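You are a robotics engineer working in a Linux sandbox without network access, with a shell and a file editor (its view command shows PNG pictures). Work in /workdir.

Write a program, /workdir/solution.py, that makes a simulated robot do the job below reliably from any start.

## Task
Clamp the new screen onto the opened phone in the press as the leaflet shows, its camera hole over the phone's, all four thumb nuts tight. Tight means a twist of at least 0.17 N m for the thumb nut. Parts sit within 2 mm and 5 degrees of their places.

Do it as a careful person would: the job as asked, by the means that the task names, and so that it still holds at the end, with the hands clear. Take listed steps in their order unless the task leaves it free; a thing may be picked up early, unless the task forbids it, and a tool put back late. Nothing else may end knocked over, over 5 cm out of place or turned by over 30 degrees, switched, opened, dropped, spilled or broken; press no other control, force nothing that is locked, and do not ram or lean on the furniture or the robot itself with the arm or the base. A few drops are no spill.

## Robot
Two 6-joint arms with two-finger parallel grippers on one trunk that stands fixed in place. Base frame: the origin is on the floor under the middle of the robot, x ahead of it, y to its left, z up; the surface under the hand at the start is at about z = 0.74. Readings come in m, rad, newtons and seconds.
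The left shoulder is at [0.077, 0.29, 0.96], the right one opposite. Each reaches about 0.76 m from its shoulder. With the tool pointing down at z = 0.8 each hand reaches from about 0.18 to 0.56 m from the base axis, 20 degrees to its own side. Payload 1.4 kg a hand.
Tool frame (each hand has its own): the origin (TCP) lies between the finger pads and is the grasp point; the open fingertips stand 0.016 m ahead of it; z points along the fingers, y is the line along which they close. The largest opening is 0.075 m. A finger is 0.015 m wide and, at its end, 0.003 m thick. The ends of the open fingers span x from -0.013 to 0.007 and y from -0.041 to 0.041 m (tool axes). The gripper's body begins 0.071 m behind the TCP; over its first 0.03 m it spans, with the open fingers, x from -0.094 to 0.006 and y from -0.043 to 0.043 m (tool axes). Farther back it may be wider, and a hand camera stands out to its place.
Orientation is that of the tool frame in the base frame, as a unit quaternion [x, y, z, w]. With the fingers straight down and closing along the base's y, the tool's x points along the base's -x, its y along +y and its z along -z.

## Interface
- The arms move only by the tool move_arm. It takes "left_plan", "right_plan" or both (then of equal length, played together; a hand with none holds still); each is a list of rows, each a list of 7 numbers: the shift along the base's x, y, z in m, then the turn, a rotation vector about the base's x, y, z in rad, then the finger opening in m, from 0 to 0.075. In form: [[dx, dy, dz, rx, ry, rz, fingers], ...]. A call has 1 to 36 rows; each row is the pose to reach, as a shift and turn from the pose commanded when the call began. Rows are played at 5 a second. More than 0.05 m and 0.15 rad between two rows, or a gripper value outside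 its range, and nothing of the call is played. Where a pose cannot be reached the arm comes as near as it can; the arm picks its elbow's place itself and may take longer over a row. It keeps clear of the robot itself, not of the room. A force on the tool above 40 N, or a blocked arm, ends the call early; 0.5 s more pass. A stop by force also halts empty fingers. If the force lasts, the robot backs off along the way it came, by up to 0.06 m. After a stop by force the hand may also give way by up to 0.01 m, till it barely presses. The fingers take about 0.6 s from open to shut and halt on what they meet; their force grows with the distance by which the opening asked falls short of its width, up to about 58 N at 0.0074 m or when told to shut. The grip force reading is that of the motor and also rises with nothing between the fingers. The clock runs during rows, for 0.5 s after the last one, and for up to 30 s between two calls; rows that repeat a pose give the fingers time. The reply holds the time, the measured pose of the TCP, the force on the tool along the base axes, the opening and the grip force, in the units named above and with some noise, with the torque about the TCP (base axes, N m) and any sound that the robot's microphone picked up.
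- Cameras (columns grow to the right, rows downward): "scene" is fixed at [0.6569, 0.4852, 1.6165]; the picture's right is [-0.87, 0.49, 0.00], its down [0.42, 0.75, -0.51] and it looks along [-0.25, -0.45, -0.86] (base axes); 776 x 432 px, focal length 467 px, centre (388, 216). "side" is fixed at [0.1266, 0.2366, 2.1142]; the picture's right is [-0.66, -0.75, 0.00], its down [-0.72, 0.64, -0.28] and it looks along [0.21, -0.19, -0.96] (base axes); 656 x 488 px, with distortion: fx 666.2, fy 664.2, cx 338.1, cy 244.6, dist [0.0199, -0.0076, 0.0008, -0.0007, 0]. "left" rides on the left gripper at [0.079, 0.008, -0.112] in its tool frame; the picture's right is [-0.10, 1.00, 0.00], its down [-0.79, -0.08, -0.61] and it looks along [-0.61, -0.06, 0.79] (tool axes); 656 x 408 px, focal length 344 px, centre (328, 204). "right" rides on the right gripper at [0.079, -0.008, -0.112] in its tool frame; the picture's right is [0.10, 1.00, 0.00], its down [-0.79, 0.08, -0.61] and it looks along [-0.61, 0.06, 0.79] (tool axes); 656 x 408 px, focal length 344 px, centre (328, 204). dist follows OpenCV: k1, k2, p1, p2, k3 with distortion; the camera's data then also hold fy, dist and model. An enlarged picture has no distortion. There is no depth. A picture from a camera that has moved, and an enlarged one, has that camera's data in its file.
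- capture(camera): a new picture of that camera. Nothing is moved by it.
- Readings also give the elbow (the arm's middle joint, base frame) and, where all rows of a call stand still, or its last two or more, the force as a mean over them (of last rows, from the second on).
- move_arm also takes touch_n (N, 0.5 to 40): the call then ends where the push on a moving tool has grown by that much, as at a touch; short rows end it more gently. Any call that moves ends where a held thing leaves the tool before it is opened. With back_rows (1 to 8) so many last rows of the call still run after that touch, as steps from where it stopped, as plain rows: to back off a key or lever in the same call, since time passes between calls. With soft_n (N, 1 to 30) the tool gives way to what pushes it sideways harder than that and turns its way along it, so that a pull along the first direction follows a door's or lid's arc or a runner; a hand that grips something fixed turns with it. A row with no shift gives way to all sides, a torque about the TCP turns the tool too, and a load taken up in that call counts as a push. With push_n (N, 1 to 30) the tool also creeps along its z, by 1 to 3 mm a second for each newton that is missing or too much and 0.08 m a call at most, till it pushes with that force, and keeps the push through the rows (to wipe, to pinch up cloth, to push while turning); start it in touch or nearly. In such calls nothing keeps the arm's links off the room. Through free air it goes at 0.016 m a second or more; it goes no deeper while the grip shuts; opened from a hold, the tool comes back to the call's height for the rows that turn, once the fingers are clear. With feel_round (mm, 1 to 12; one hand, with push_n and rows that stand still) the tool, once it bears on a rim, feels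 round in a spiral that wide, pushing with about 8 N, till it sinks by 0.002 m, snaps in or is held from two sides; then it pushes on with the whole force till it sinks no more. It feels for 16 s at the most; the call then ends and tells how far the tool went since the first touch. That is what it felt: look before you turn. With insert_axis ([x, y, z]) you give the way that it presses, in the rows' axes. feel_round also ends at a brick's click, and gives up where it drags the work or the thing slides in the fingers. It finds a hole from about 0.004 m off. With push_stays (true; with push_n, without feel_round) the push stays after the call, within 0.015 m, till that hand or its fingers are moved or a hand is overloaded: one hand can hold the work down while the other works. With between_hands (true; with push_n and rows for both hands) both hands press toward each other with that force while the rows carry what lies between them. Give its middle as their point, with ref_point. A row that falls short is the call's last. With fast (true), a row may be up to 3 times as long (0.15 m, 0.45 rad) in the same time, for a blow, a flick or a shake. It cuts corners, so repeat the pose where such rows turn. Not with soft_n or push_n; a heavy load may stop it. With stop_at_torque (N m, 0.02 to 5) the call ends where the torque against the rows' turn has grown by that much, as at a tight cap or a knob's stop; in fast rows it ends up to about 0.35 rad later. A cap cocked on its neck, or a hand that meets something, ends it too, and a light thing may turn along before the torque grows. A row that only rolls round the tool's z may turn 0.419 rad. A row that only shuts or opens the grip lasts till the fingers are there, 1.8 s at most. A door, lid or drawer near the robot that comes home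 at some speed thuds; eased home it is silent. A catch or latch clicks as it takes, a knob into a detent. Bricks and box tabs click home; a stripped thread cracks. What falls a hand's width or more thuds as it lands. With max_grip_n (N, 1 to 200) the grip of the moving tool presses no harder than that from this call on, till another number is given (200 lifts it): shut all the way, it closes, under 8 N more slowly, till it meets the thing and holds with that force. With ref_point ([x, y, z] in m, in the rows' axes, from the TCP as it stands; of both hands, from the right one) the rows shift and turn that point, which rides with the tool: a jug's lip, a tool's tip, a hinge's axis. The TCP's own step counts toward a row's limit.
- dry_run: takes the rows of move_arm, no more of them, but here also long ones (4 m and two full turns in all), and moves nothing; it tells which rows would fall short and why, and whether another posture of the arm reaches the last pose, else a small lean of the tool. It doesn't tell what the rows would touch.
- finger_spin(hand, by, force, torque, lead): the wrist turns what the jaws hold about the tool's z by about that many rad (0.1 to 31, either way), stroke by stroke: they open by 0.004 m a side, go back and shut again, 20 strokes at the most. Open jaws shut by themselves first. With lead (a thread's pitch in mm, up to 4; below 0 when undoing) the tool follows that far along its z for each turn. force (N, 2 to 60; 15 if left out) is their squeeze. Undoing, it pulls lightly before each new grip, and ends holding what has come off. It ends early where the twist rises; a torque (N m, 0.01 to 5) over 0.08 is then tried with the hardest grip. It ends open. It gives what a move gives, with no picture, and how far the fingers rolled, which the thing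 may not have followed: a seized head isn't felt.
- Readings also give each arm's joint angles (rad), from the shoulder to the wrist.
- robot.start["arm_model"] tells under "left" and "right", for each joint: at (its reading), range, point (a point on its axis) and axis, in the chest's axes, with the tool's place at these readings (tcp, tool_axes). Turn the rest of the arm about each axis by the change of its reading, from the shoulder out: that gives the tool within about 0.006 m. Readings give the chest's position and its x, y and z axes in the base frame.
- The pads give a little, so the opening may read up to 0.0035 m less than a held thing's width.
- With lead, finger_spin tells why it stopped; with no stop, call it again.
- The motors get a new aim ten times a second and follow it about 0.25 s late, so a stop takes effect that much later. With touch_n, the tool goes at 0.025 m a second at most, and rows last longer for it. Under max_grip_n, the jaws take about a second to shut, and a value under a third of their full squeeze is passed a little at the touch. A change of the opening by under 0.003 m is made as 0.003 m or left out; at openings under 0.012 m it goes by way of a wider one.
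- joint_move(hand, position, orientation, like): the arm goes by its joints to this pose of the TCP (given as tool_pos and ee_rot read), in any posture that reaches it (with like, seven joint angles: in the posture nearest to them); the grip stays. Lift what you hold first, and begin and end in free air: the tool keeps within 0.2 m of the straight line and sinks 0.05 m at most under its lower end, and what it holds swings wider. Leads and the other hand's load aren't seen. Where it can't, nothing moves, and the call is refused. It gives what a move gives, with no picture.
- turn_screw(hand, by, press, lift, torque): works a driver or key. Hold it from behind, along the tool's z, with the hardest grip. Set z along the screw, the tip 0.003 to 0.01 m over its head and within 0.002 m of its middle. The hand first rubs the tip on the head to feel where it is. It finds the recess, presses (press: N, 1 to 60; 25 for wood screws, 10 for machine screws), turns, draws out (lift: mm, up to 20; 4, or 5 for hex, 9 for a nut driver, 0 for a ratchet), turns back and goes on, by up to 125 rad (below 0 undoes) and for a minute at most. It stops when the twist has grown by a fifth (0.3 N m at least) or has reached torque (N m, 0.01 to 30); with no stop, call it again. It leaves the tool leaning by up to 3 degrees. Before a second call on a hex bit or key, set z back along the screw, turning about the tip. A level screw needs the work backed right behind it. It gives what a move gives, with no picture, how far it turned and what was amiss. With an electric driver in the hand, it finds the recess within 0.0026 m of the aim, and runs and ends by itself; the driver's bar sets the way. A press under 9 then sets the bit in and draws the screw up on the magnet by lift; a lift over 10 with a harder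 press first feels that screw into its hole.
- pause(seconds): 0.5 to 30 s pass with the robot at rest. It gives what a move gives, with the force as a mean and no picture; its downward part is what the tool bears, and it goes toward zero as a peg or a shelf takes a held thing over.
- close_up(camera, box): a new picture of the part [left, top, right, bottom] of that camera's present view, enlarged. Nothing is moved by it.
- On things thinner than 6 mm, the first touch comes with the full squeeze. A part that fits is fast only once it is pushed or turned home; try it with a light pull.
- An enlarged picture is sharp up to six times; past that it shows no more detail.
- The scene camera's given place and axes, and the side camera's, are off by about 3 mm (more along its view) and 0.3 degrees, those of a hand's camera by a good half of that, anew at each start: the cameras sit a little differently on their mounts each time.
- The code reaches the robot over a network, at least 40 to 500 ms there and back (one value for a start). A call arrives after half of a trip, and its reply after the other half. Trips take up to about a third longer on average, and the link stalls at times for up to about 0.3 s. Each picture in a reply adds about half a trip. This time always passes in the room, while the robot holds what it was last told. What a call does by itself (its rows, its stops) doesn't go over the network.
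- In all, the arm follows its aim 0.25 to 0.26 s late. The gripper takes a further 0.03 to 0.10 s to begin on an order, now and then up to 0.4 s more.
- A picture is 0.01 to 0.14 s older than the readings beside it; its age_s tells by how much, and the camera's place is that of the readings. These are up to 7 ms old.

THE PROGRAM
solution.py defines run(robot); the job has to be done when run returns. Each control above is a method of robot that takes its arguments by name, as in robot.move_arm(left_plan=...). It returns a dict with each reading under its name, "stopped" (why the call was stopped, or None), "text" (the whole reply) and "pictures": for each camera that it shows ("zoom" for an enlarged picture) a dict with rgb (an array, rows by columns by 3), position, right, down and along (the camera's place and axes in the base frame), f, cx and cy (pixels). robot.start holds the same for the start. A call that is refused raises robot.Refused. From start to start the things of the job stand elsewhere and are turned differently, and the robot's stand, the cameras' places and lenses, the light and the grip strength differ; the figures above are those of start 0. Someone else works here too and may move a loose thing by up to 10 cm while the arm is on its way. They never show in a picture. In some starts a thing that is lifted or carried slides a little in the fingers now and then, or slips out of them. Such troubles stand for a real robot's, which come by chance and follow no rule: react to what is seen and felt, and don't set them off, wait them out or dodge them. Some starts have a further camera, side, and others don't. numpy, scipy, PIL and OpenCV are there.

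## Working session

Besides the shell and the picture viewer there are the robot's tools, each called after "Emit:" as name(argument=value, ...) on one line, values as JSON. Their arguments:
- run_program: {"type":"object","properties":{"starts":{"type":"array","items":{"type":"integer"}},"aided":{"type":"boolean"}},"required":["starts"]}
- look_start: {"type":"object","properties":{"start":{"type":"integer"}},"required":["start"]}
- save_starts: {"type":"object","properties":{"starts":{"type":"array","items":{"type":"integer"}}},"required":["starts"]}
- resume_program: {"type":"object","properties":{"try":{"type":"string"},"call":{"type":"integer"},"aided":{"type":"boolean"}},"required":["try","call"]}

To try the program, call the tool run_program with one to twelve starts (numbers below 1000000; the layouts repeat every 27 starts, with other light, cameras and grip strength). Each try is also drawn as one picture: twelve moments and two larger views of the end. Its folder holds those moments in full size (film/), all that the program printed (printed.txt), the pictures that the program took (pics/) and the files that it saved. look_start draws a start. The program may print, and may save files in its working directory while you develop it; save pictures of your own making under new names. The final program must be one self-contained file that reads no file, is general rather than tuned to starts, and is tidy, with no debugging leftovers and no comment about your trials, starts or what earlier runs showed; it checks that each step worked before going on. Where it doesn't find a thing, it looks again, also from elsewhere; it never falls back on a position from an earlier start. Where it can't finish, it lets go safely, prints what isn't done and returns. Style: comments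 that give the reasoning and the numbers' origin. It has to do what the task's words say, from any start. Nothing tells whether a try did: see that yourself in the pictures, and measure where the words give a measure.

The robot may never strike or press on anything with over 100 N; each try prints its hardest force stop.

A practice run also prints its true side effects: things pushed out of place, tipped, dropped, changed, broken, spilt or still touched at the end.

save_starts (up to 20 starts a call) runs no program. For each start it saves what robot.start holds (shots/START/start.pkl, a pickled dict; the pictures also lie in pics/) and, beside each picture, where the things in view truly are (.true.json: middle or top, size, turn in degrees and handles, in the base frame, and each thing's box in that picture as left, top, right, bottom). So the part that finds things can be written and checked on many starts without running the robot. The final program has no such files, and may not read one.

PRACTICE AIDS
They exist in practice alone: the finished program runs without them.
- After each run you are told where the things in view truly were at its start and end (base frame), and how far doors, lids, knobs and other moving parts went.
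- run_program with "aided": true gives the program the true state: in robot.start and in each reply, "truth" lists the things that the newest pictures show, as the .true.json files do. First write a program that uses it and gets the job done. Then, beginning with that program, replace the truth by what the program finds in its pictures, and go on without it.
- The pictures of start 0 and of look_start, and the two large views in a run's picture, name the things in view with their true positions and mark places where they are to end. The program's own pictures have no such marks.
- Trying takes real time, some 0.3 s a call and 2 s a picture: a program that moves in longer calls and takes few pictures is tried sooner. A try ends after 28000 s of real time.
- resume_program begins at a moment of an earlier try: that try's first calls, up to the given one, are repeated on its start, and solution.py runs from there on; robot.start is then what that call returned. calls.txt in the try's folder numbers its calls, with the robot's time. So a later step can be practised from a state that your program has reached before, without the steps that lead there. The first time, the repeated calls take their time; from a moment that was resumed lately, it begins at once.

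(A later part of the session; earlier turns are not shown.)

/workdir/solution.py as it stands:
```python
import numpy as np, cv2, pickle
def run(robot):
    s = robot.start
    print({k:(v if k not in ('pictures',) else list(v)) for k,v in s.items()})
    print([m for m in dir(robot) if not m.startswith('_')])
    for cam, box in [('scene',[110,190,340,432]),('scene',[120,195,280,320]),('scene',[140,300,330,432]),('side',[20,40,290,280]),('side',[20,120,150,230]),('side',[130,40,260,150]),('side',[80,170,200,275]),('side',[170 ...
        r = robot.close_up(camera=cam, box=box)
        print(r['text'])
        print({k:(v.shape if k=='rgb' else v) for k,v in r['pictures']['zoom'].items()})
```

View /workdir/dev/scenes0.png

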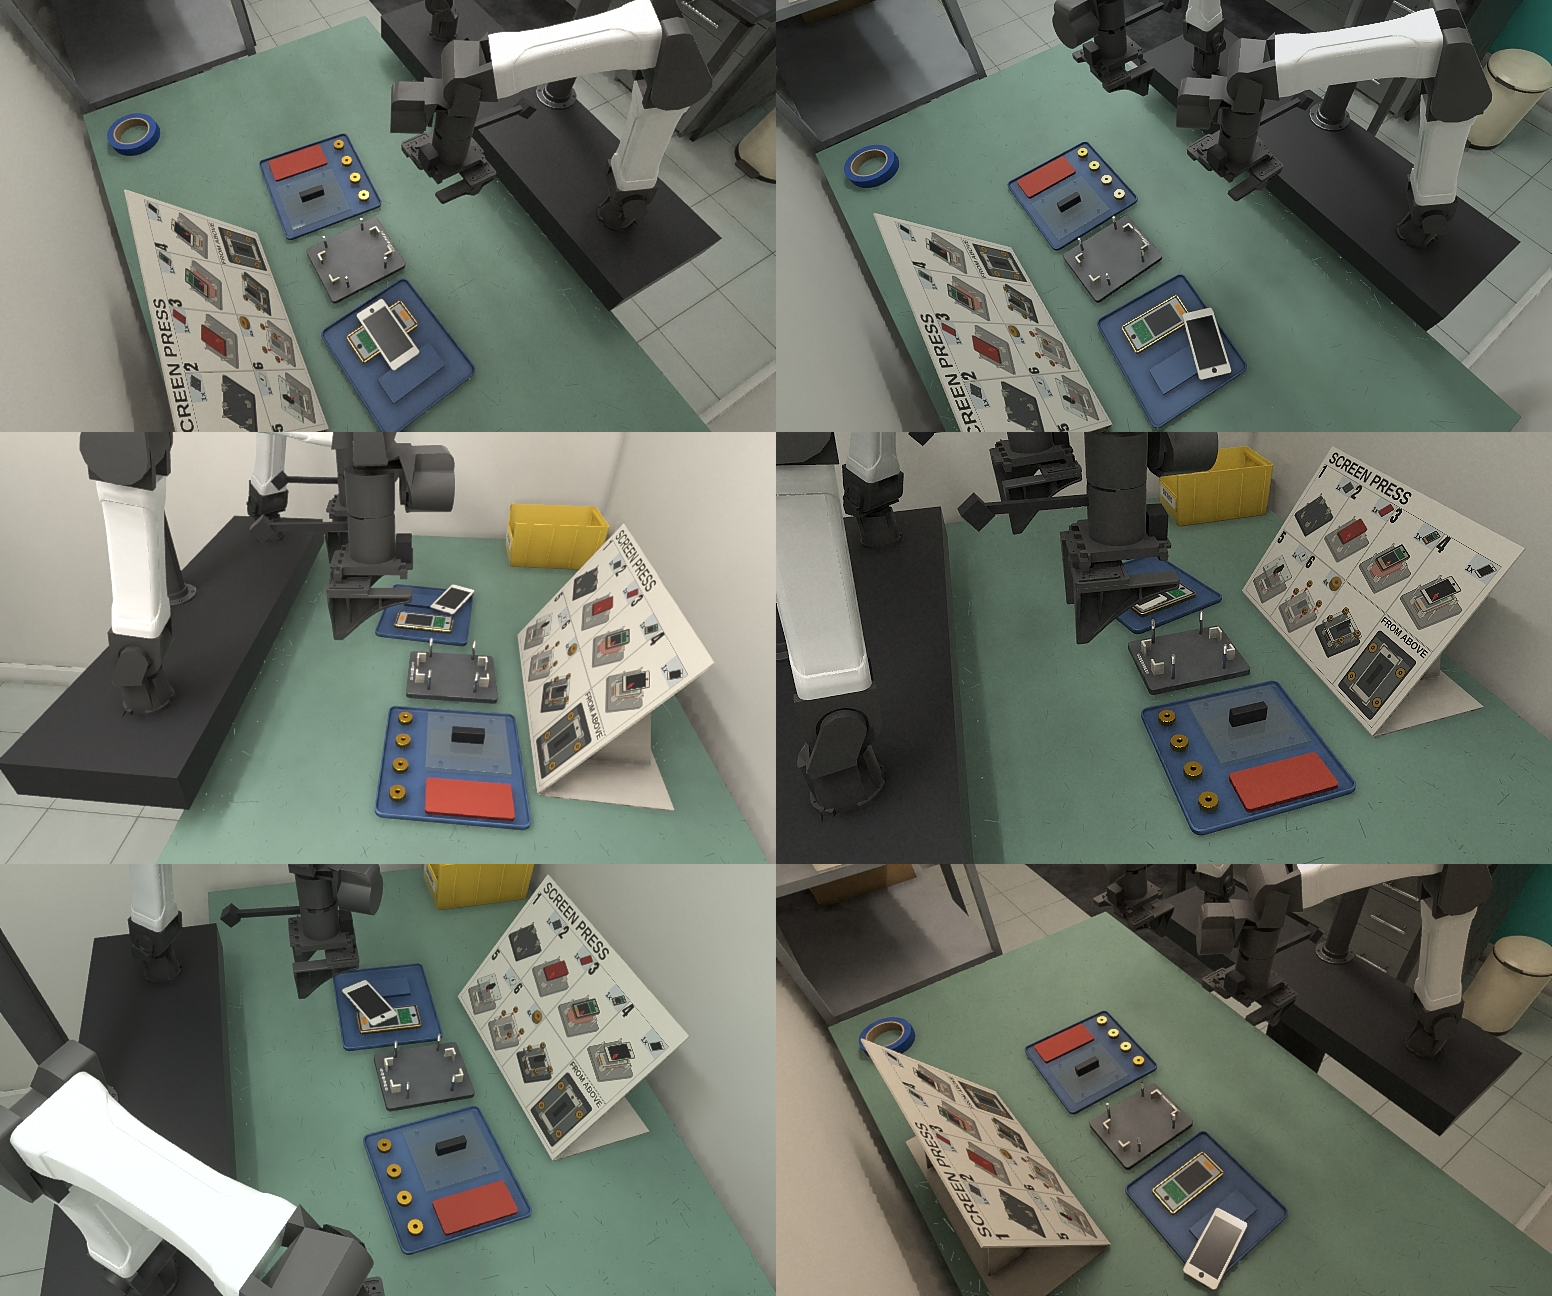

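View /workdir/dev/scenes1.png

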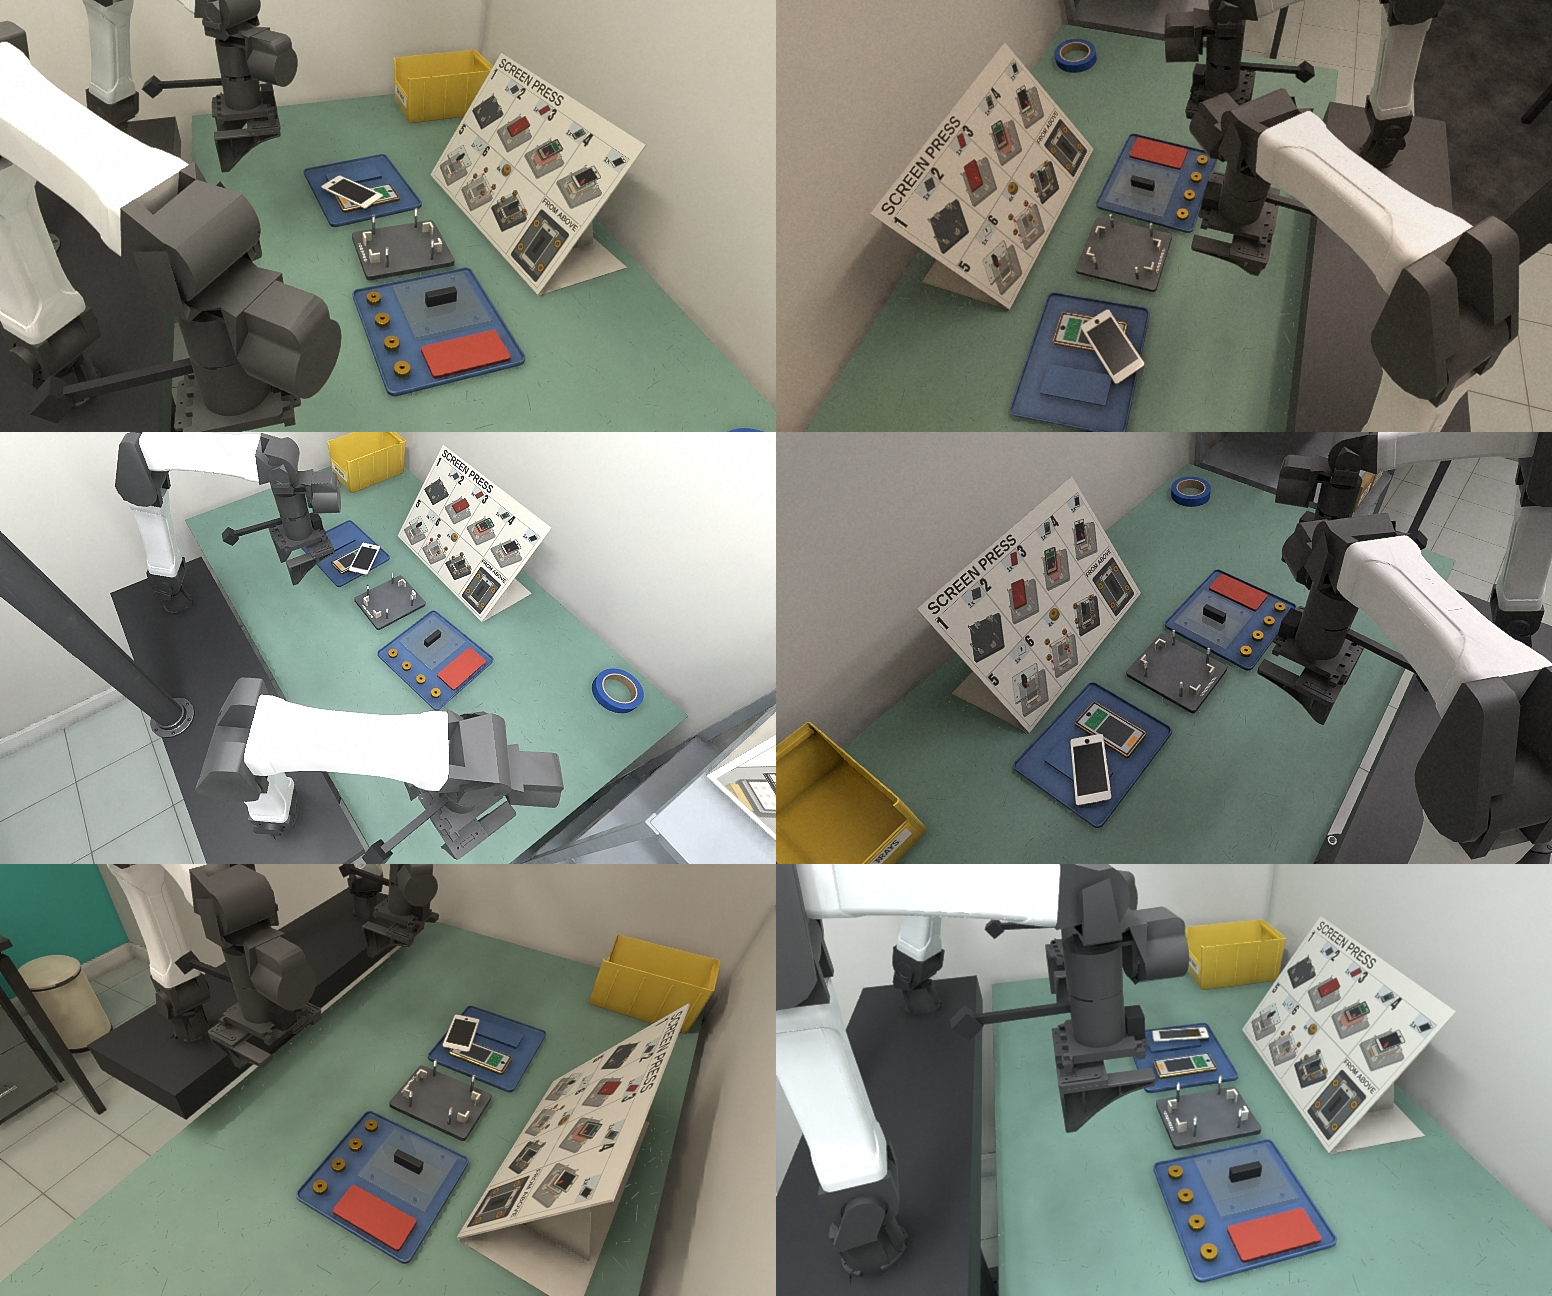

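View /workdir/dev/scenes2.png

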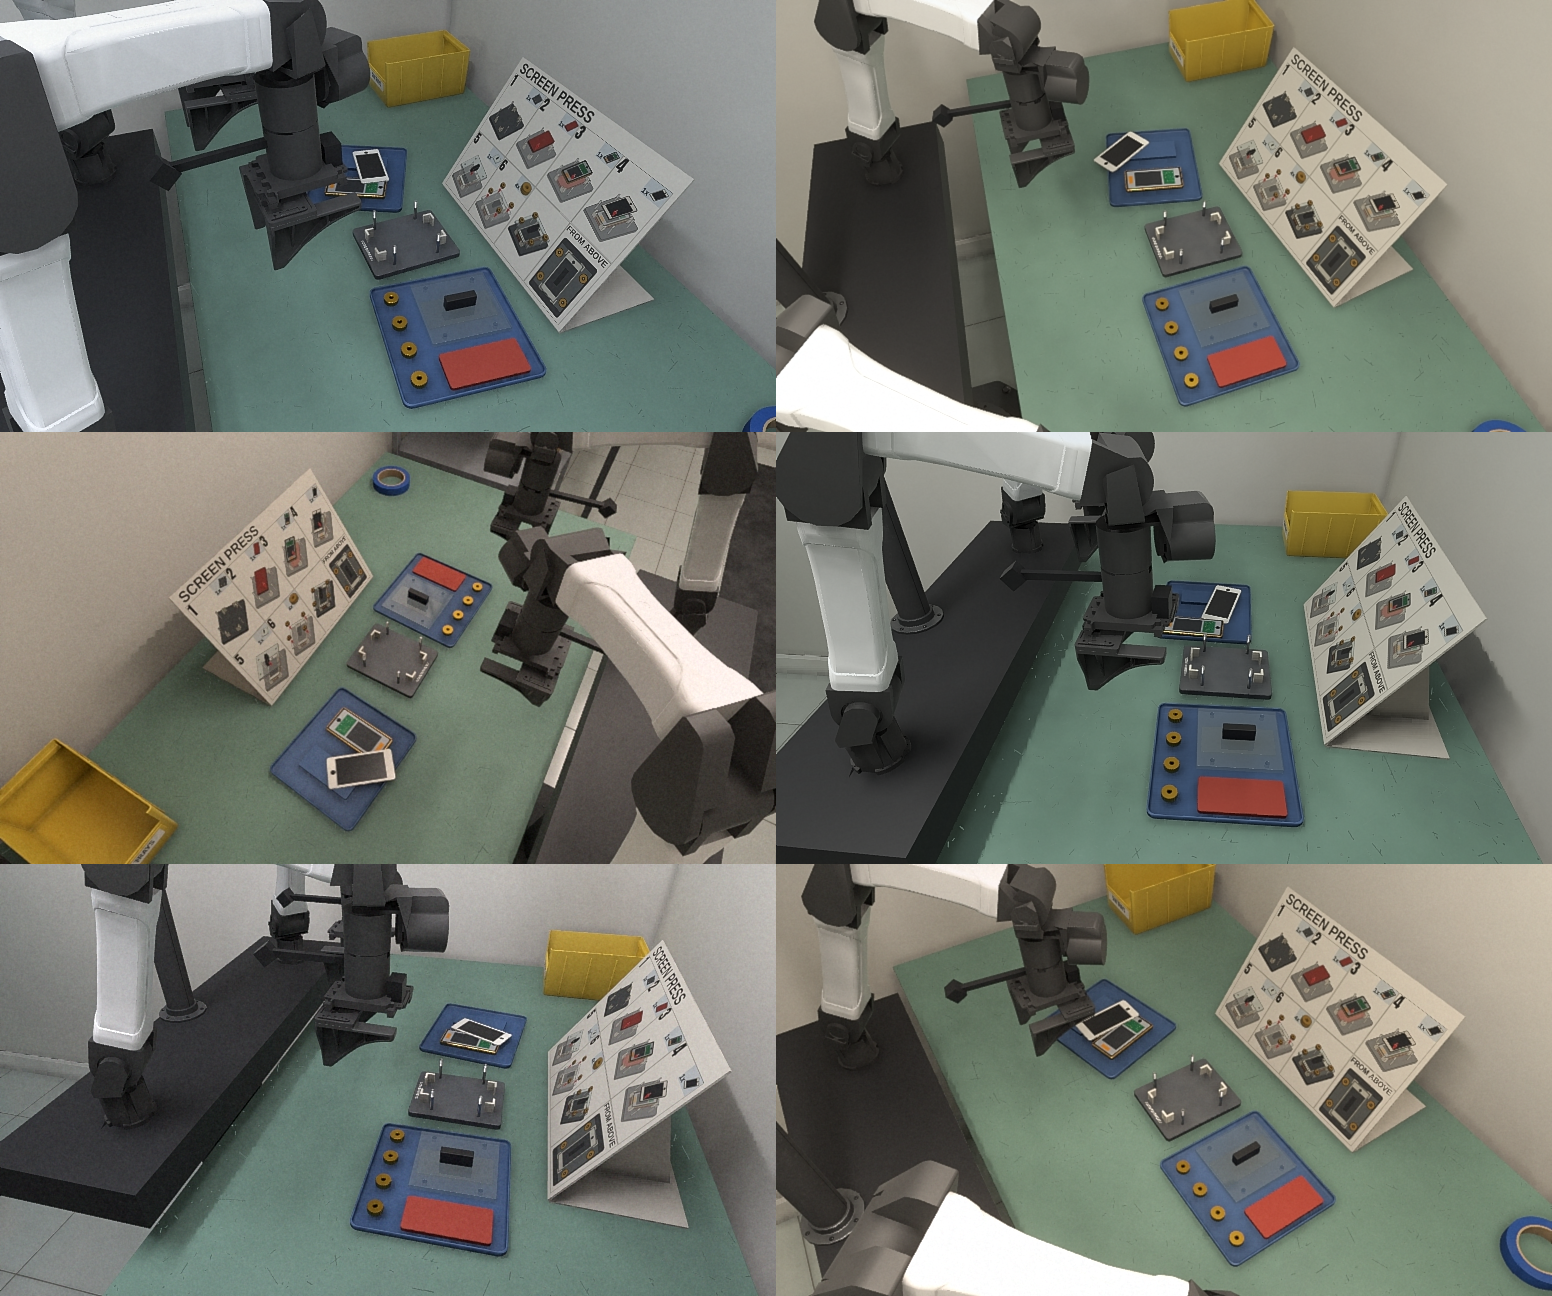

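```bash
cd /workdir; cat > dev/base.py <<'EOF'
import numpy as np, cv2, pickle, time
from scipy.spatial.transform import Rotation as Rot
np.set_printoptions(precision=4, suppress=True, linewidth=200)
DOWN = np.diag([-1.0, 1.0, -1.0])
def Rz(a): return Rot.from_rotvec([0,0,a]).as_matrix()
class Arm:
    def __init__(s, robot, hand):
        s.r, s.h = robot, hand
        s.take(robot.start); s.g = 0.075
    def take(s, rep):
        s.rep = rep
        s.p = np.array(rep[s.h+'_tool_pos']); s.R = Rot.from_quat(rep[s.h+'_ee_rot']).as_matrix()
        s.f = np.array(rep[s.h+'_ft_force']); s.t = np.array(rep[s.h+'_ft_torque'])
        return rep
    def rows(s, rows, **kw):
        return s.take(s.r.move_arm(**{s.h+'_plan': [list(map(float,r)) for r in rows]}, **kw))
    def shift(s, d, w=(0,0,0), g=None, step=0.03, hold=0, **kw):
        if g is not None: s.g = g
        d = np.array(d,float); w = np.array(w,float)
        n = int(max(1, np.ceil(np.linalg.norm(d)/step), np.ceil(np.linalg.norm(w)/0.12)))
        rows = [[*(d*k/n), *(w*k/n), s.g] for k in range(1,n+1)]
        rows += [rows[-1]]*hold
        return s.rows(rows, **kw)
    def goto(s, p, R=None, g=None, **kw):
        w = np.zeros(3) if R is None else Rot.from_matrix(R @ s.R.T).as_rotvec()
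        return s.shift(np.array(p)-s.p, w, g, **kw)
def truth(rep, name):
    return [t for t in rep['truth'] if name in t['name']]
EOF
cat dev/base.py > solution.py; cat >> solution.py <<'EOF'
def run(robot):
    L = Arm(robot,'left'); Rr = Arm(robot,'right')
    def show(a, tgt, R, tag):
        print(tag, 'err mm', (a.p-tgt)*1000, 'rot deg', np.degrees(Rot.from_matrix(a.R@R.T).as_rotvec()), 'F', a.f, 'T', a.t, 't', a.rep['time_s'], list(a.rep['pictures']), a.rep['stopped'], time.time()-t0)
    t0=time.time()
    tgt = np.array([0.51,0.09,0.87])
    for i in range(4):
        L.goto(tgt, DOWN); show(L,tgt,DOWN,'L')
    print(L.rep['text'])
    r = robot.capture(camera='left'); print(r.keys(), time.time()-t0)
    for box in [[200,60,450,220],[200,150,450,310],[100,0,560,290]]:
        robot.close_up(camera='left', box=box)
    tgt = np.array([0.51,0.09,0.82])
    for i in range(4):
        L.goto(tgt, DOWN); show(L,tgt,DOWN,'L')
    # small steps
    for ax in range(3):
        for sgn in (1,-1):
            for k in range(5):
                d=np.zeros(3); d[ax]=0.001*sgn
                p0=L.p.copy()
                r=L.shift(d); print('step',d*1000,'moved',(L.p-p0)*1000, L.f, time.time()-t0)
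    L.goto([0.35,0.35,0.95],DOWN)
    tgt = np.array([0.52,-0.10,0.87])
    for i in range(3):
        Rr.goto(tgt, DOWN); show(Rr,tgt,DOWN,'R')
    for box in [[200,60,450,220],[200,150,450,310],[100,0,560,290]]:
        robot.close_up(camera='right', box=box)
    Rr.goto([0.3,-0.4,0.95],DOWN)
    for cam, box in [('side',[215,200,325,310]),('side',[280,150,380,250]),('side',[160,250,250,340]),('scene',[320,215,400,280]),('scene',[320,250,400,305])]:
        robot.close_up(camera=cam, box=box)
EOF
```

```text
(no output)
```

Emit:
run_program(starts=[0], aided=true)

```text
start 0: the program ran to its end; ended at 55 s after 55 calls; force stops 0; side effects: none; picture: runs/004_start0/film.png
truly, at the start (base frame, m): red press pad middle [0.515, -0.192, 0.748], turned -95.0 degrees; gold opened phone middle [0.535, 0.25, 0.748], turned -84.0 degrees; white-rimmed screen middle [0.53, 0.26, 0.754], turned -175.0 degrees; clear press plate middle [0.525, -0.085, 0.762], turned -95.0 degrees; thumb nut middle [0.426, -0.033, 0.751], turned -95.0 degrees; thumb nut middle [0.421, -0.085, 0.751], turned -95.0 degrees; thumb nut middle [0.416, -0.137, 0.751], turned -95.0 degrees; thumb nut middle [0.411, -0.188, 0.751], turned -95.0 degrees; screen press bed middle [0.51, 0.09, 0.769], turned -90.0 degrees; blue parts tray middle [0.53, 0.296, 0.745], turned -84.0 degrees; blue parts tray middle [0.497, -0.118, 0.745], turned -95.0 degrees
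truly, at the end (base frame, m): red press pad middle [0.515, -0.192, 0.748], turned -95.0 degrees; gold opened phone middle [0.535, 0.25, 0.748], turned -84.0 degrees; white-rimmed screen middle [0.53, 0.26, 0.754], turned -175.0 degrees; clear press plate middle [0.525, -0.085, 0.762], turned -95.0 degrees; thumb nut middle [0.426, -0.033, 0.751], turned -95.0 degrees; thumb nut middle [0.421, -0.085, 0.751], turned -95.0 degrees; thumb nut middle [0.416, -0.137, 0.751], turned -95.0 degrees; thumb nut middle [0.411, -0.188, 0.751], turned -95.0 degrees; blue parts tray middle [0.53, 0.296, 0.745], turned -84.0 degrees; screen press bed middle [0.51, 0.09, 0.769], turned -90.0 degrees; blue parts tray middle [0.497, -0.118, 0.745], turned -95.0 degrees
8 0.4 0.8] [-0.8 -0.2  0.8] 13.408068656921387
step [1. 0. 0.] moved [ 0.6  0.3 -0.3] [-0.9  0.8  0.2] 14.183123111724854
step [1. 0. 0.] moved [ 0.8  0.5 -0.6] [-0.8 -0.6  0. ] 14.934326410293579
step [-1.  0.  0.] moved [-0.3  0.1  1.9] [ 0.4 -0.3  0.5] 15.551601886749268
step [-1.  0.  0.] moved [-0.8  0.1  0. ] [-0.2 -0.9  1. ] 16.75909972190857
step [-1.  0.  0.] moved [-1.   0.  -0.9] [-0.3  0.5  0.1] 17.334426164627075
step [-1.  0.  0.] moved [0.1 0.1 0.3] [-0.6 -0.2  0.8] 17.936652421951294
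step [-1.  0.  0.] moved [ -6.7   2.9 -14. ] [-0.7  0.2 -0.5] 18.72933793067932
step [0. 1. 0.] moved [0.2 0.2 1.9] [-1.8  1.   0.3] 19.30764865875244
step [0. 1. 0.] moved [0.6 0.  0.6] [ 2.8 -1.8  0.7] 20.52506685256958
step [0. 1. 0.] moved [-0.5  0.8 -0.8] [ 2.3 -0.5 -0.8] 21.210861682891846
step [0. 1. 0.] moved [-0.3  0.7  0.3] [ 2.1 -0.7  0.4] 21.986138105392456
step [0. 1. 0.] moved [-0.1  1.6  0. ] [1.7 0.2 1. ] 22.68033742904663
step [ 0. -1.  0.] moved [-0.1 -0.1  0. ] [ 1.5 -1.2  0. ] 23.384234189987183
step [ 0. -1.  0.] moved [ 0.  -0.8  0.2] [-1.9  0.5  0.1] 24.412944316864014
step [ 0. -1.  0.] moved [ 3.1 -1.7  5.2] [-0.7 -0.1 -0.2] 25.22383737564087
step [ 0. -1.  0.] moved [ 0.7 -1.   3.2] [-0.7 -0.9 -0.1] 25.99905514717102
step [ 0. -1.  0.] moved [ 0.  -0.4  0.1] [-2.   0.6  0.7] 26.786898851394653
step [0. 0. 1.] moved [ 0.5 -0.8  2.5] [-2.1  0.4 -0.4] 27.465261220932007
step [0. 0. 1.] moved [ 0.1  0.3 -0.1] [-0.4 -0.4 -0.8] 28.0185284614563
step [0. 0. 1.] moved [0.6 0.1 2.8] [-1.1  0.5  0.5] 29.28150773048401
step [0. 0. 1.] moved [ 0.  -0.2  0.1] [ 0.6 -0.2 -0.1] 30.064117193222046
step [0. 0. 1.] moved [ 0.5 -0.1  3.2] [ 1.3 -0.5  0.9] 30.890562295913696
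step [ 0.  0. -1.] moved [-0.7  0.8 -1.9] [ 0.  -0.4  0.5] 31.571208000183105
step [ 0.  0. -1.] moved [-0.1 -0.1 -1. ] [-0.1  0.8  0.6] 32.337345361709595
step [ 0.  0. -1.] moved [ 0.3 -0.3 -0.1] [0.6 0.6 0.3] 33.04930305480957
step [ 0.  0. -1.] moved [-2.5  1.2 -9.7] [ 1.9 -1.5 -0.6] 34.31438589096069
step [ 0.  0. -1.] moved [-0.5  0.2 -0.7] [ 1.1 -0.6 -1.1] 34.93158841133118
R err mm [ -6.2 -26.   15.1] rot deg [ 2.1777 -5.1577  0.1146] F [-3.7 -1.6 -0.9] T [ 0.04 -0.12  0.  ] t 46.6 [] None 38.71757507324219
R err mm [ -8.3 -26.    8.1] rot deg [ 1.9489 -4.2418  0.2293] F [-0.8  0.1 -0.9] T [ 0.04 -0.1   0.03] t 47.5 [] None 40.00527262687683
R err mm [ -6.5 -24.3  10.1] rot deg [ 2.1779 -4.8142  0.1146] F [-0.3 -0.6 -0.7] T [ 0.07 -0.11  0.  ] t 48.5 [] None 40.73666501045227
```

```bash
cd /workdir; head -48 runs/004_start0/printed.txt; ls runs/004_start0/pics; head -12 runs/004_start0/calls.txt
```

```text
L err mm [-27.6   4.6  16.1] rot deg [-0.2292 -1.0313  0.    ] F [1.2 0.2 0.5] T [ 0.   -0.04  0.07] t 2.4 [] None 1.8698711395263672
L err mm [-27.2   5.1  15.4] rot deg [-0.2292 -0.8021  0.1146] F [-1.5  0.5  0.1] T [0.03 0.01 0.04] t 3.4 [] None 2.4932053089141846
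L err mm [-24.7   4.6   9.9] rot deg [-0.3438 -1.0313  0.2292] F [ 2.3 -0.6 -0.6] T [ 0.    0.03 -0.02] t 4.3 [] None 3.141462564468384
L err mm [-24.6   4.7   8.9] rot deg [-0.3438 -0.9167  0.2292] F [-0.9  0.7 -0.5] T [-0.03 -0.02  0.  ] t 5.2 [] None 3.8235831260681152
time_s: 5.2
left_tool_pos: [0.4854, 0.0947, 0.8789]
left_ee_rot: [-0.002, 1.0, -0.003, 0.008]
left_ft_force: [-0.9, 0.7, -0.5]
left_ft_torque: [-0.03, -0.02, 0.0]
left_gripper_width: 0.0751
left_grip_force: 0.1
left_joint angles: [0.412, 1.161, 0.0, 0.431, 1.534, 1.573, 0.415]
left_elbow: [0.3, 0.1949, 1.065]
left hand out of reach, approached as far as the arm can: row 1 (row 1: joint 4 at its end (1 is at the shoulder); short by 0.026 m and 0.017 rad)
right_tool_pos: [0.2618, -0.4628, 1.0016]
right_ee_rot: [0.001, 1.0, -0.008, 0.001]
right_ft_force: [0.4, -0.1, -0.4]
right_ft_torque: [-0.01, 0.01, -0.02]
right_gripper_width: 0.0751
right_grip_force: 0.2
right_joint angles: [-0.578, 0.079, 0.0, 1.658, 1.395, 1.583, -0.576]
right_elbow: [0.094, -0.322, 1.2231]
left joints allow a turn about the tool's z of: [0.175, -1.571]
chest position: [0.0001, 0.0001, 0.9598]
chest axes: [[1.0, 0.0, 0.0], [0.0, 1.0, 0.0], [0.0, 0.0, 1.0]]
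dict_keys(['stopped', 'text', 'taken', 'truth', 'pictures']) 5.3246009349823
L err mm [-16.7   3.7  39.7] rot deg [-0.3438 -1.0313  0.3438] F [-1.8  1.  -0.6] T [-0.01  0.04  0.04] t 7.7 [] None 8.993396759033203
L err mm [-14.    3.3  29.6] rot deg [-0.3438 -0.9167  0.    ] F [-2.   0.4  0.2] T [-0.01 -0.02  0.03] t 8.8 [] None 9.73868727684021
L err mm [-11.    2.8  21.1] rot deg [-0.3438 -1.0313  0.    ] F [-0.3  0.4 -0.1] T [ 0.    0.   -0.02] t 9.7 [] None 10.348170757293701
L err mm [-10.2   2.8  18.5] rot deg [-0.3438 -0.9167  0.1146] F [-0.8  0.2  0.3] T [0.01 0.01 0.01] t 10.7 [] None 11.011797189712524
step [1. 0. 0.] moved [ 0.3  0.8 -0.1] [-1.1  0.2  0.3] 12.107888460159302
step [1. 0. 0.] moved [ 1.6  0.  -1.7] [-1.  -0.4  0.3] 12.85948371887207
step [1. 0. 0.] moved [0.8 0.4 0.8] [-0.8 -0.2  0.8] 13.408068656921387
step [1. 0. 0.] moved [ 0.6  0.3 -0.3] [-0.9  0.8  0.2] 14.183123111724854
step [1. 0. 0.] moved [ 0.8  0.5 -0.6] [-0.8 -0.6  0. ] 14.934326410293579
step [-1.  0.  0.] moved [-0.3  0.1  1.9] [ 0.4 -0.3  0.5] 15.551601886749268
step [-1.  0.  0.] moved [-0.8  0.1  0. ] [-0.2 -0.9  1. ] 16.75909972190857
step [-1.  0.  0.] moved [-1.   0.  -0.9] [-0.3  0.5  0.1] 17.334426164627075
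step [-1.  0.  0.] moved [0.1 0.1 0.3] [-0.6 -0.2  0.8] 17.936652421951294
step [-1.  0.  0.] moved [ -6.7   2.9 -14. ] [-0.7  0.2 -0.5] 18.72933793067932
step [0. 1. 0.] moved [0.2 0.2 1.9] [-1.8  1.   0.3] 19.30764865875244
step [0. 1. 0.] moved [0.6 0.  0.6] [ 2.8 -1.8  0.7] 20.52506685256958
step [0. 1. 0.] moved [-0.5  0.8 -0.8] [ 2.3 -0.5 -0.8] 21.210861682891846
step [0. 1. 0.] moved [-0.3  0.7  0.3] [ 2.1 -0.7  0.4] 21.986138105392456
step [0. 1. 0.] moved [-0.1  1.6  0. ] [1.7 0.2 1. ] 22.68033742904663
step [ 0. -1.  0.] moved [-0.1 -0.1  0. ] [ 1.5 -1.2  0. ] 23.384234189987183
step [ 0. -1.  0.] moved [ 0.  -0.8  0.2] [-1.9  0.5  0.1] 24.412944316864014
step [ 0. -1.  0.] moved [ 3.1 -1.7  5.2] [-0.7 -0.1 -0.2] 25.22383737564087
000_left.json
000_left.png
000_right.json
000_right.png
000_scene.json
000_scene.png
000_side.json
000_side.png
006_left.json
006_left.png
007_zoom.json
007_zoom.png
008_zoom.json
008_zoom.png
009_zoom.json
009_zoom.png
055_zoom.json
055_zoom.png
056_zoom.json
056_zoom.png
057_zoom.json
057_zoom.png
060_zoom.json
060_zoom.png
061_zoom.json
061_zoom.png
062_zoom.json
062_zoom.png
063_zoom.json
063_zoom.png
064_zoom.json
064_zoom.png
1 2.4 s move_arm
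2 3.4 s move_arm
3 4.3 s move_arm
4 5.2 s move_arm
5 5.5 s capture
6 5.8 s close_up
7 6.1 s close_up
8 6.5 s close_up
9 7.7 s move_arm
10 8.8 s move_arm
11 9.7 s move_arm
12 10.7 s move_arm
```

View /workdir/runs/004_start0/film.png

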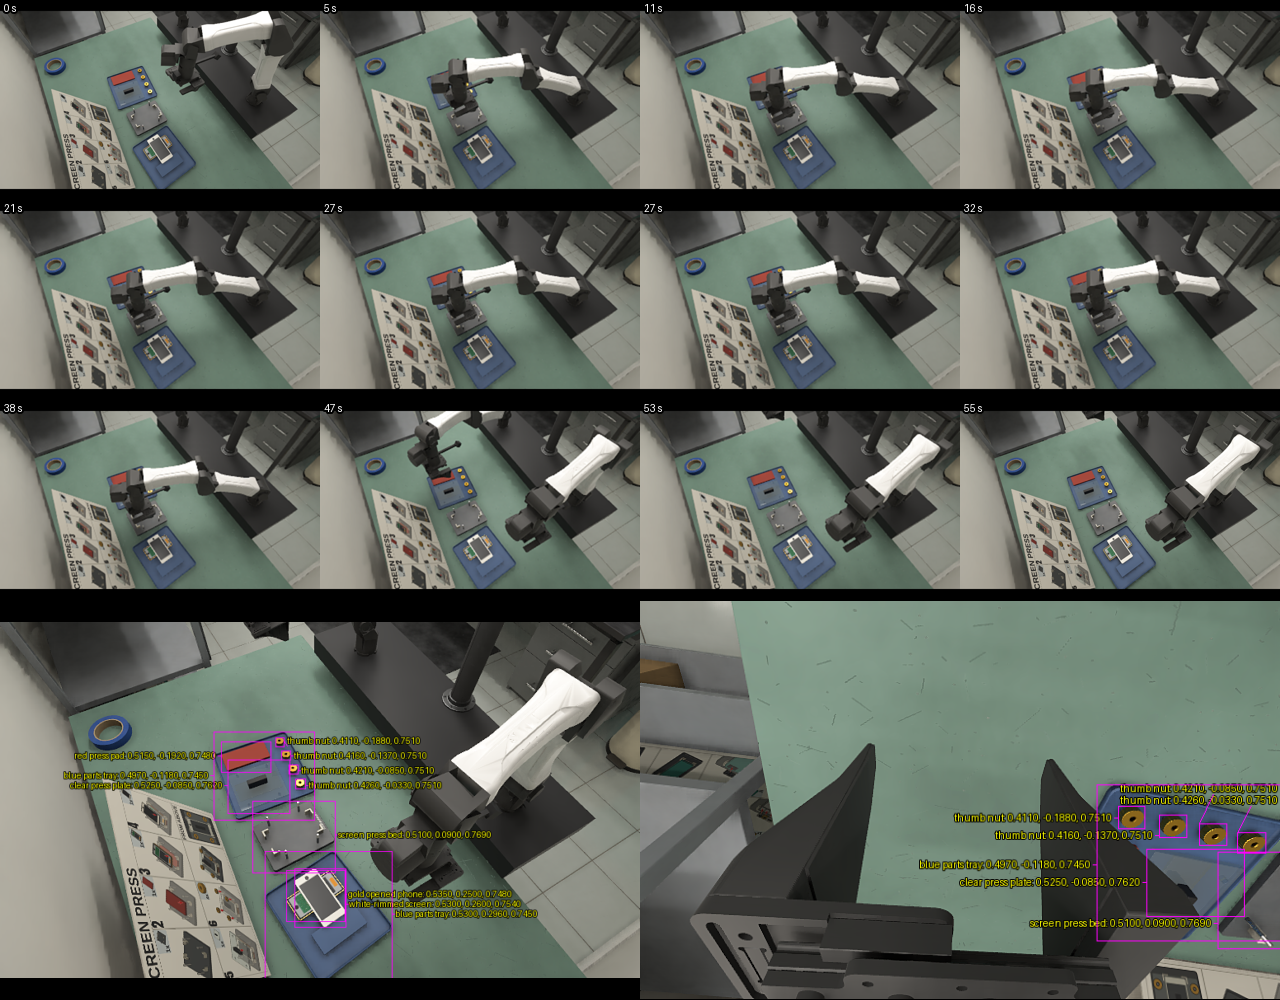

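```bash
cd /workdir; cat > dev/mont.py <<'EOF'
import sys, cv2, numpy as np
out=sys.argv[1]; cols=int(sys.argv[2]); fs=sys.argv[3:]
ims=[cv2.imread(f) for f in fs]
h=max(i.shape[0] for i in ims); w=max(i.shape[1] for i in ims)
T=[]
for f,i in zip(fs,ims):
    c=np.zeros((h,w,3),np.uint8); c[:i.shape[0],:i.shape[1]]=i
    cv2.putText(c,f.split('/')[-1][:-4],(4,14),0,0.45,(0,255,255),1); T.append(c)
while len(T)%cols: T.append(T[0]*0)
cv2.imwrite(out,np.vstack([np.hstack(T[i:i+cols]) for i in range(0,len(T),cols)]))
EOF
P=runs/004_start0/pics; python3 dev/mont.py dev/m.png 2 $P/006_left.png $P/007_zoom.png $P/009_zoom.png $P/057_zoom.png $P/060_zoom.png $P/061_zoom.png
```

```text
(no output)
```

View /workdir/dev/m.png

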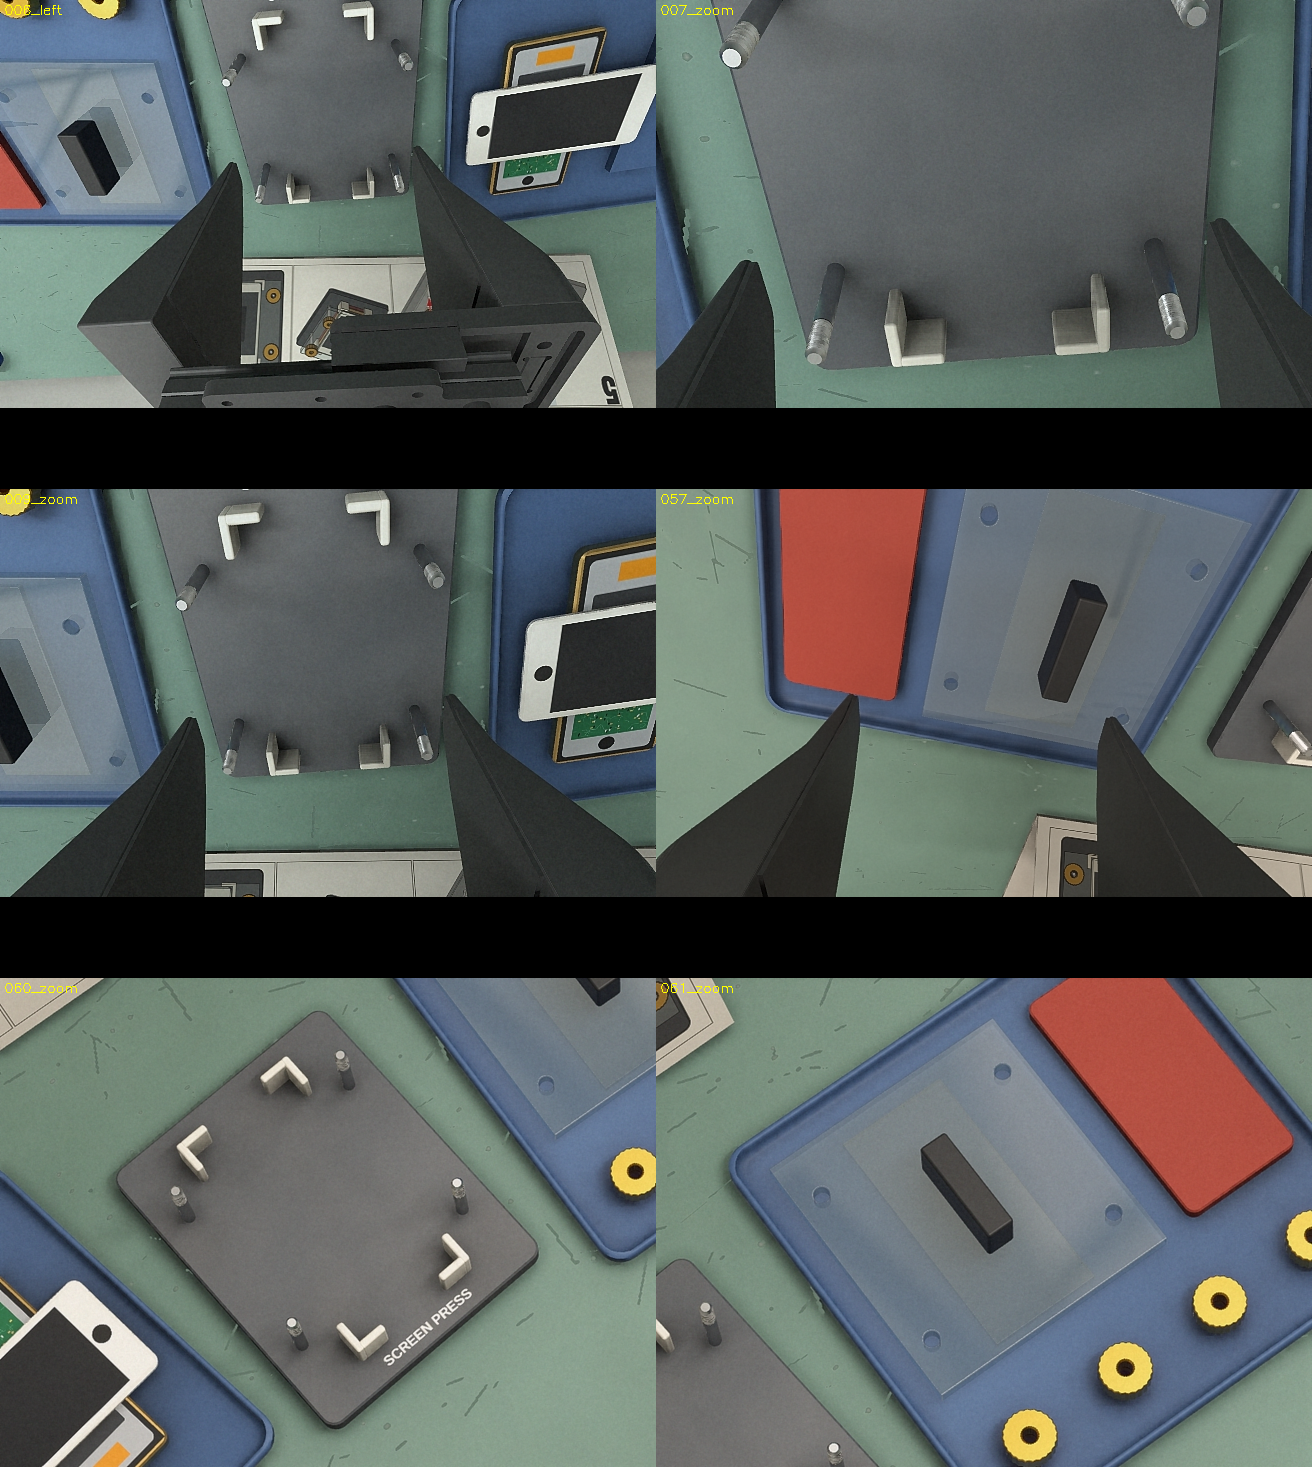

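```bash
cd /workdir; cat > dev/kin.py <<'EOF'
import numpy as np, pickle
from scipy.spatial.transform import Rotation as Rot
np.set_printoptions(precision=4, suppress=True, linewidth=200)
DOWN = np.diag([-1.0, 1.0, -1.0])
def rv(v): return Rot.from_rotvec(v).as_matrix()
class Kin:
    def __init__(s, start, hand):
        m=start['arm_model'][hand]; keep=[0,1,3,4,5,6]
        s.at=np.array(m['at'])[keep]; s.rng=np.array(m['range'])[keep]
        s.pt=np.array(m['point'])[keep]+[0,0,0.96]; s.ax=np.array(m['axis'])[keep]
        s.ax/=np.linalg.norm(s.ax,axis=1)[:,None]
        s.tcp=np.array(m['tcp'])+[0,0,0.96]; s.R0=Rot.from_matrix(np.array(m['tool_axes']).T).as_matrix()
    def fk(s,q):
        R=np.eye(3); t=np.zeros(3); P=[];A=[]
        for i in range(6):
            P.append(R@s.pt[i]+t); A.append(R@s.ax[i])
            Ri=rv(s.ax[i]*(q[i]-s.at[i]))
            t=t+R@(s.pt[i]-Ri@s.pt[i]); R=R@Ri
        p=R@s.tcp+t
        J=np.array([np.r_[np.cross(a,p-o),a] for o,a in zip(P,A)]).T
        return p,R@s.R0,J,np.array(P)
    def ik(s,p,R,q=None,it=60):
        q=s.at.copy() if q is None else q.copy()
        for k in range(it):
            pp,RR,J,_=s.fk(q)
            e=np.r_[p-pp,0.2*Rot.from_matrix(R@RR.T).as_rotvec()]
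            if np.linalg.norm(e)<1e-5: return q,True
            J=J*np.array([1,1,1,.2,.2,.2])[:,None]
            dq=np.linalg.solve(J.T@J+1e-4*np.eye(6),J.T@e)
            q=q+dq*min(1,0.4/np.abs(dq).max())
            q[2]=max(q[2],0.26)
        return q,False
if __name__=='__main__':
    st=pickle.load(open('shots/0/start.pkl','rb'))
    for h in ('left','right'):
        K=Kin(st,h)
        p,R,J,P=K.fk(np.array([0,0,np.pi/2,np.pi/2,np.pi/2,0])); print(h,p,R,P,J[3:].T,sep='\n')
    K=Kin(st,'left')
    print(K.fk(np.array([0.412, 1.161, 0.431, 1.534, 1.573, 0.415]))[:2])
    for x,y in [(0.51,0.09),(0.51,0.04),(0.51,-0.01),(0.51,-0.06),(0.51,-0.11),(0.56,0.09),(0.56,-0.01),(0.56,-0.11),(0.61,0.04)]:
        out=[]
        for z in (0.775,0.84):
          for tilt in range(0,70,2):
            R=rv([0,-np.radians(tilt),0])@DOWN
            q,ok=K.ik(np.array([x,y,z]),R)
            if ok and q[2]>0.6 and np.all(q>K.rng[:,0]+.03) and np.all(q<K.rng[:,1]-.03): break
          out.append((tilt,q.round(2)))
        print(x,y,out)
EOF
python3 dev/kin.py
```

```text
left
[0.281  0.3    1.0437]
[[-1.      0.      0.0001]
 [ 0.      1.     -0.    ]
 [-0.0001 -0.     -1.    ]]
[[0.06   0.3    0.9191]
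 [0.08   0.3    0.96  ]
 [0.08   0.3    1.224 ]
 [0.3249 0.3    1.284 ]
 [0.3645 0.3    1.21  ]
 [0.325  0.3    1.1747]]
[[ 0.      0.     -1.    ]
 [-0.      1.      0.    ]
 [-0.      1.      0.    ]
 [-0.      1.      0.    ]
 [ 1.      0.      0.    ]
 [-0.0001  0.      1.    ]]
right
[ 0.281  -0.3     1.0437]
[[-1.     -0.0001  0.    ]
 [-0.0001  1.      0.0001]
 [-0.      0.0001 -1.    ]]
[[ 0.06   -0.3     0.9191]
 [ 0.08   -0.2999  0.96  ]
 [ 0.0799 -0.3     1.224 ]
 [ 0.325  -0.2999  1.2841]
 [ 0.3645 -0.2999  1.21  ]
 [ 0.325  -0.3     1.1748]]
[[ 0.      0.      1.    ]
 [-0.0001  1.      0.    ]
 [-0.0001  1.     -0.    ]
 [-0.0001  1.     -0.    ]
 [-1.     -0.0001 -0.0001]
 [ 0.0001  0.0001 -1.    ]]
(array([0.4854, 0.0951, 0.879 ]), array([[-0.9999, -0.003 ,  0.0152],
       [-0.003 ,  1.    , -0.0043],
       [-0.0152, -0.0043, -0.9999]]))
0.51 0.09 [(4, array([0.41, 1.25, 0.66, 1.16, 1.6 , 0.41])), (8, array([0.42, 1.09, 0.72, 1.21, 1.63, 0.42]))]
0.51 0.04 [(10, array([0.51, 1.24, 0.67, 1.08, 1.66, 0.5 ])), (14, array([0.52, 1.09, 0.71, 1.13, 1.69, 0.51]))]
0.51 -0.01 [(18, array([0.61, 1.23, 0.69, 0.95, 1.75, 0.59])), (20, array([0.62, 1.15, 0.6 , 1.1 , 1.77, 0.59]))]
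0.51 -0.06 [(26, array([0.71, 1.29, 0.6 , 0.9 , 1.86, 0.66])), (30, array([0.73, 1.14, 0.65, 0.94, 1.91, 0.66]))]
0.51 -0.11 [(38, array([0.82, 1.31, 0.61, 0.73, 2.04, 0.7 ])), (42, array([0.83, 1.17, 0.67, 0.76, 2.09, 0.69]))]
0.56 0.09 [(16, array([0.4 , 1.24, 0.68, 0.96, 1.68, 0.39])), (18, array([0.4 , 1.15, 0.61, 1.1 , 1.69, 0.39]))]
0.56 -0.01 [(30, array([0.6 , 1.24, 0.73, 0.73, 1.86, 0.53])), (32, array([0.6 , 1.14, 0.67, 0.85, 1.88, 0.53]))]
0.56 -0.11 [(50, array([0.8 , 1.35, 0.63, 0.46, 2.15, 0.58])), (52, array([0.8 , 1.23, 0.64, 0.54, 2.17, 0.57]))]
0.61 0.04 [(34, array([0.48, 1.26, 0.72, 0.63, 1.83, 0.41])), (36, array([0.49, 1.15, 0.69, 0.74, 1.85, 0.41]))]
```

```bash
cd /workdir; cat dev/base.py > solution.py; cat >> solution.py <<'EOF'
def run(robot):
    L = Arm(robot,'left'); Rr = Arm(robot,'right')
    def show(a, tgt, R, tag):
        print(tag, 'err mm', (a.p-tgt)*1000, 'rot deg', np.degrees(Rot.from_matrix(a.R@R.T).as_rotvec()), 'F', a.f, 'T', a.t, 't', a.rep['time_s'], a.rep['stopped'])
    tgt = np.array([0.39,0.09,0.82])
    for i in range(4):
        L.goto(tgt, DOWN, g=0.0); show(L,tgt,DOWN,'L')
    robot.capture(camera='left')
    for ax in range(3):
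        for sgn in (1,-1):
            for k in range(4):
                d=np.zeros(3); d[ax]=0.001*sgn
                p0=L.p.copy()
                r=L.shift(d); print('step',d*1000,'moved',(L.p-p0)*1000, L.f, r['left_joint angles'])
    r=L.shift([0,0,-0.08],step=0.004,touch_n=5); print(r['text'])
    robot.capture(camera='left'); robot.close_up(camera='scene',box=[300,170,440,300])
    r=L.shift([0,0,0.003]); print(L.p,L.f)
    for k in range(6):
        r=L.shift([0.01,0,0],step=0.003,touch_n=15); print(L.p,L.f,r['stopped'])
        if r['stopped']: break
    r=robot.close_up(camera='scene',box=[300,170,440,300]); print(truth(r,'bed'))
    print(L.rep['text'])
    L.shift([-0.02,0,0.06])
EOF
```

```text
(no output)
```

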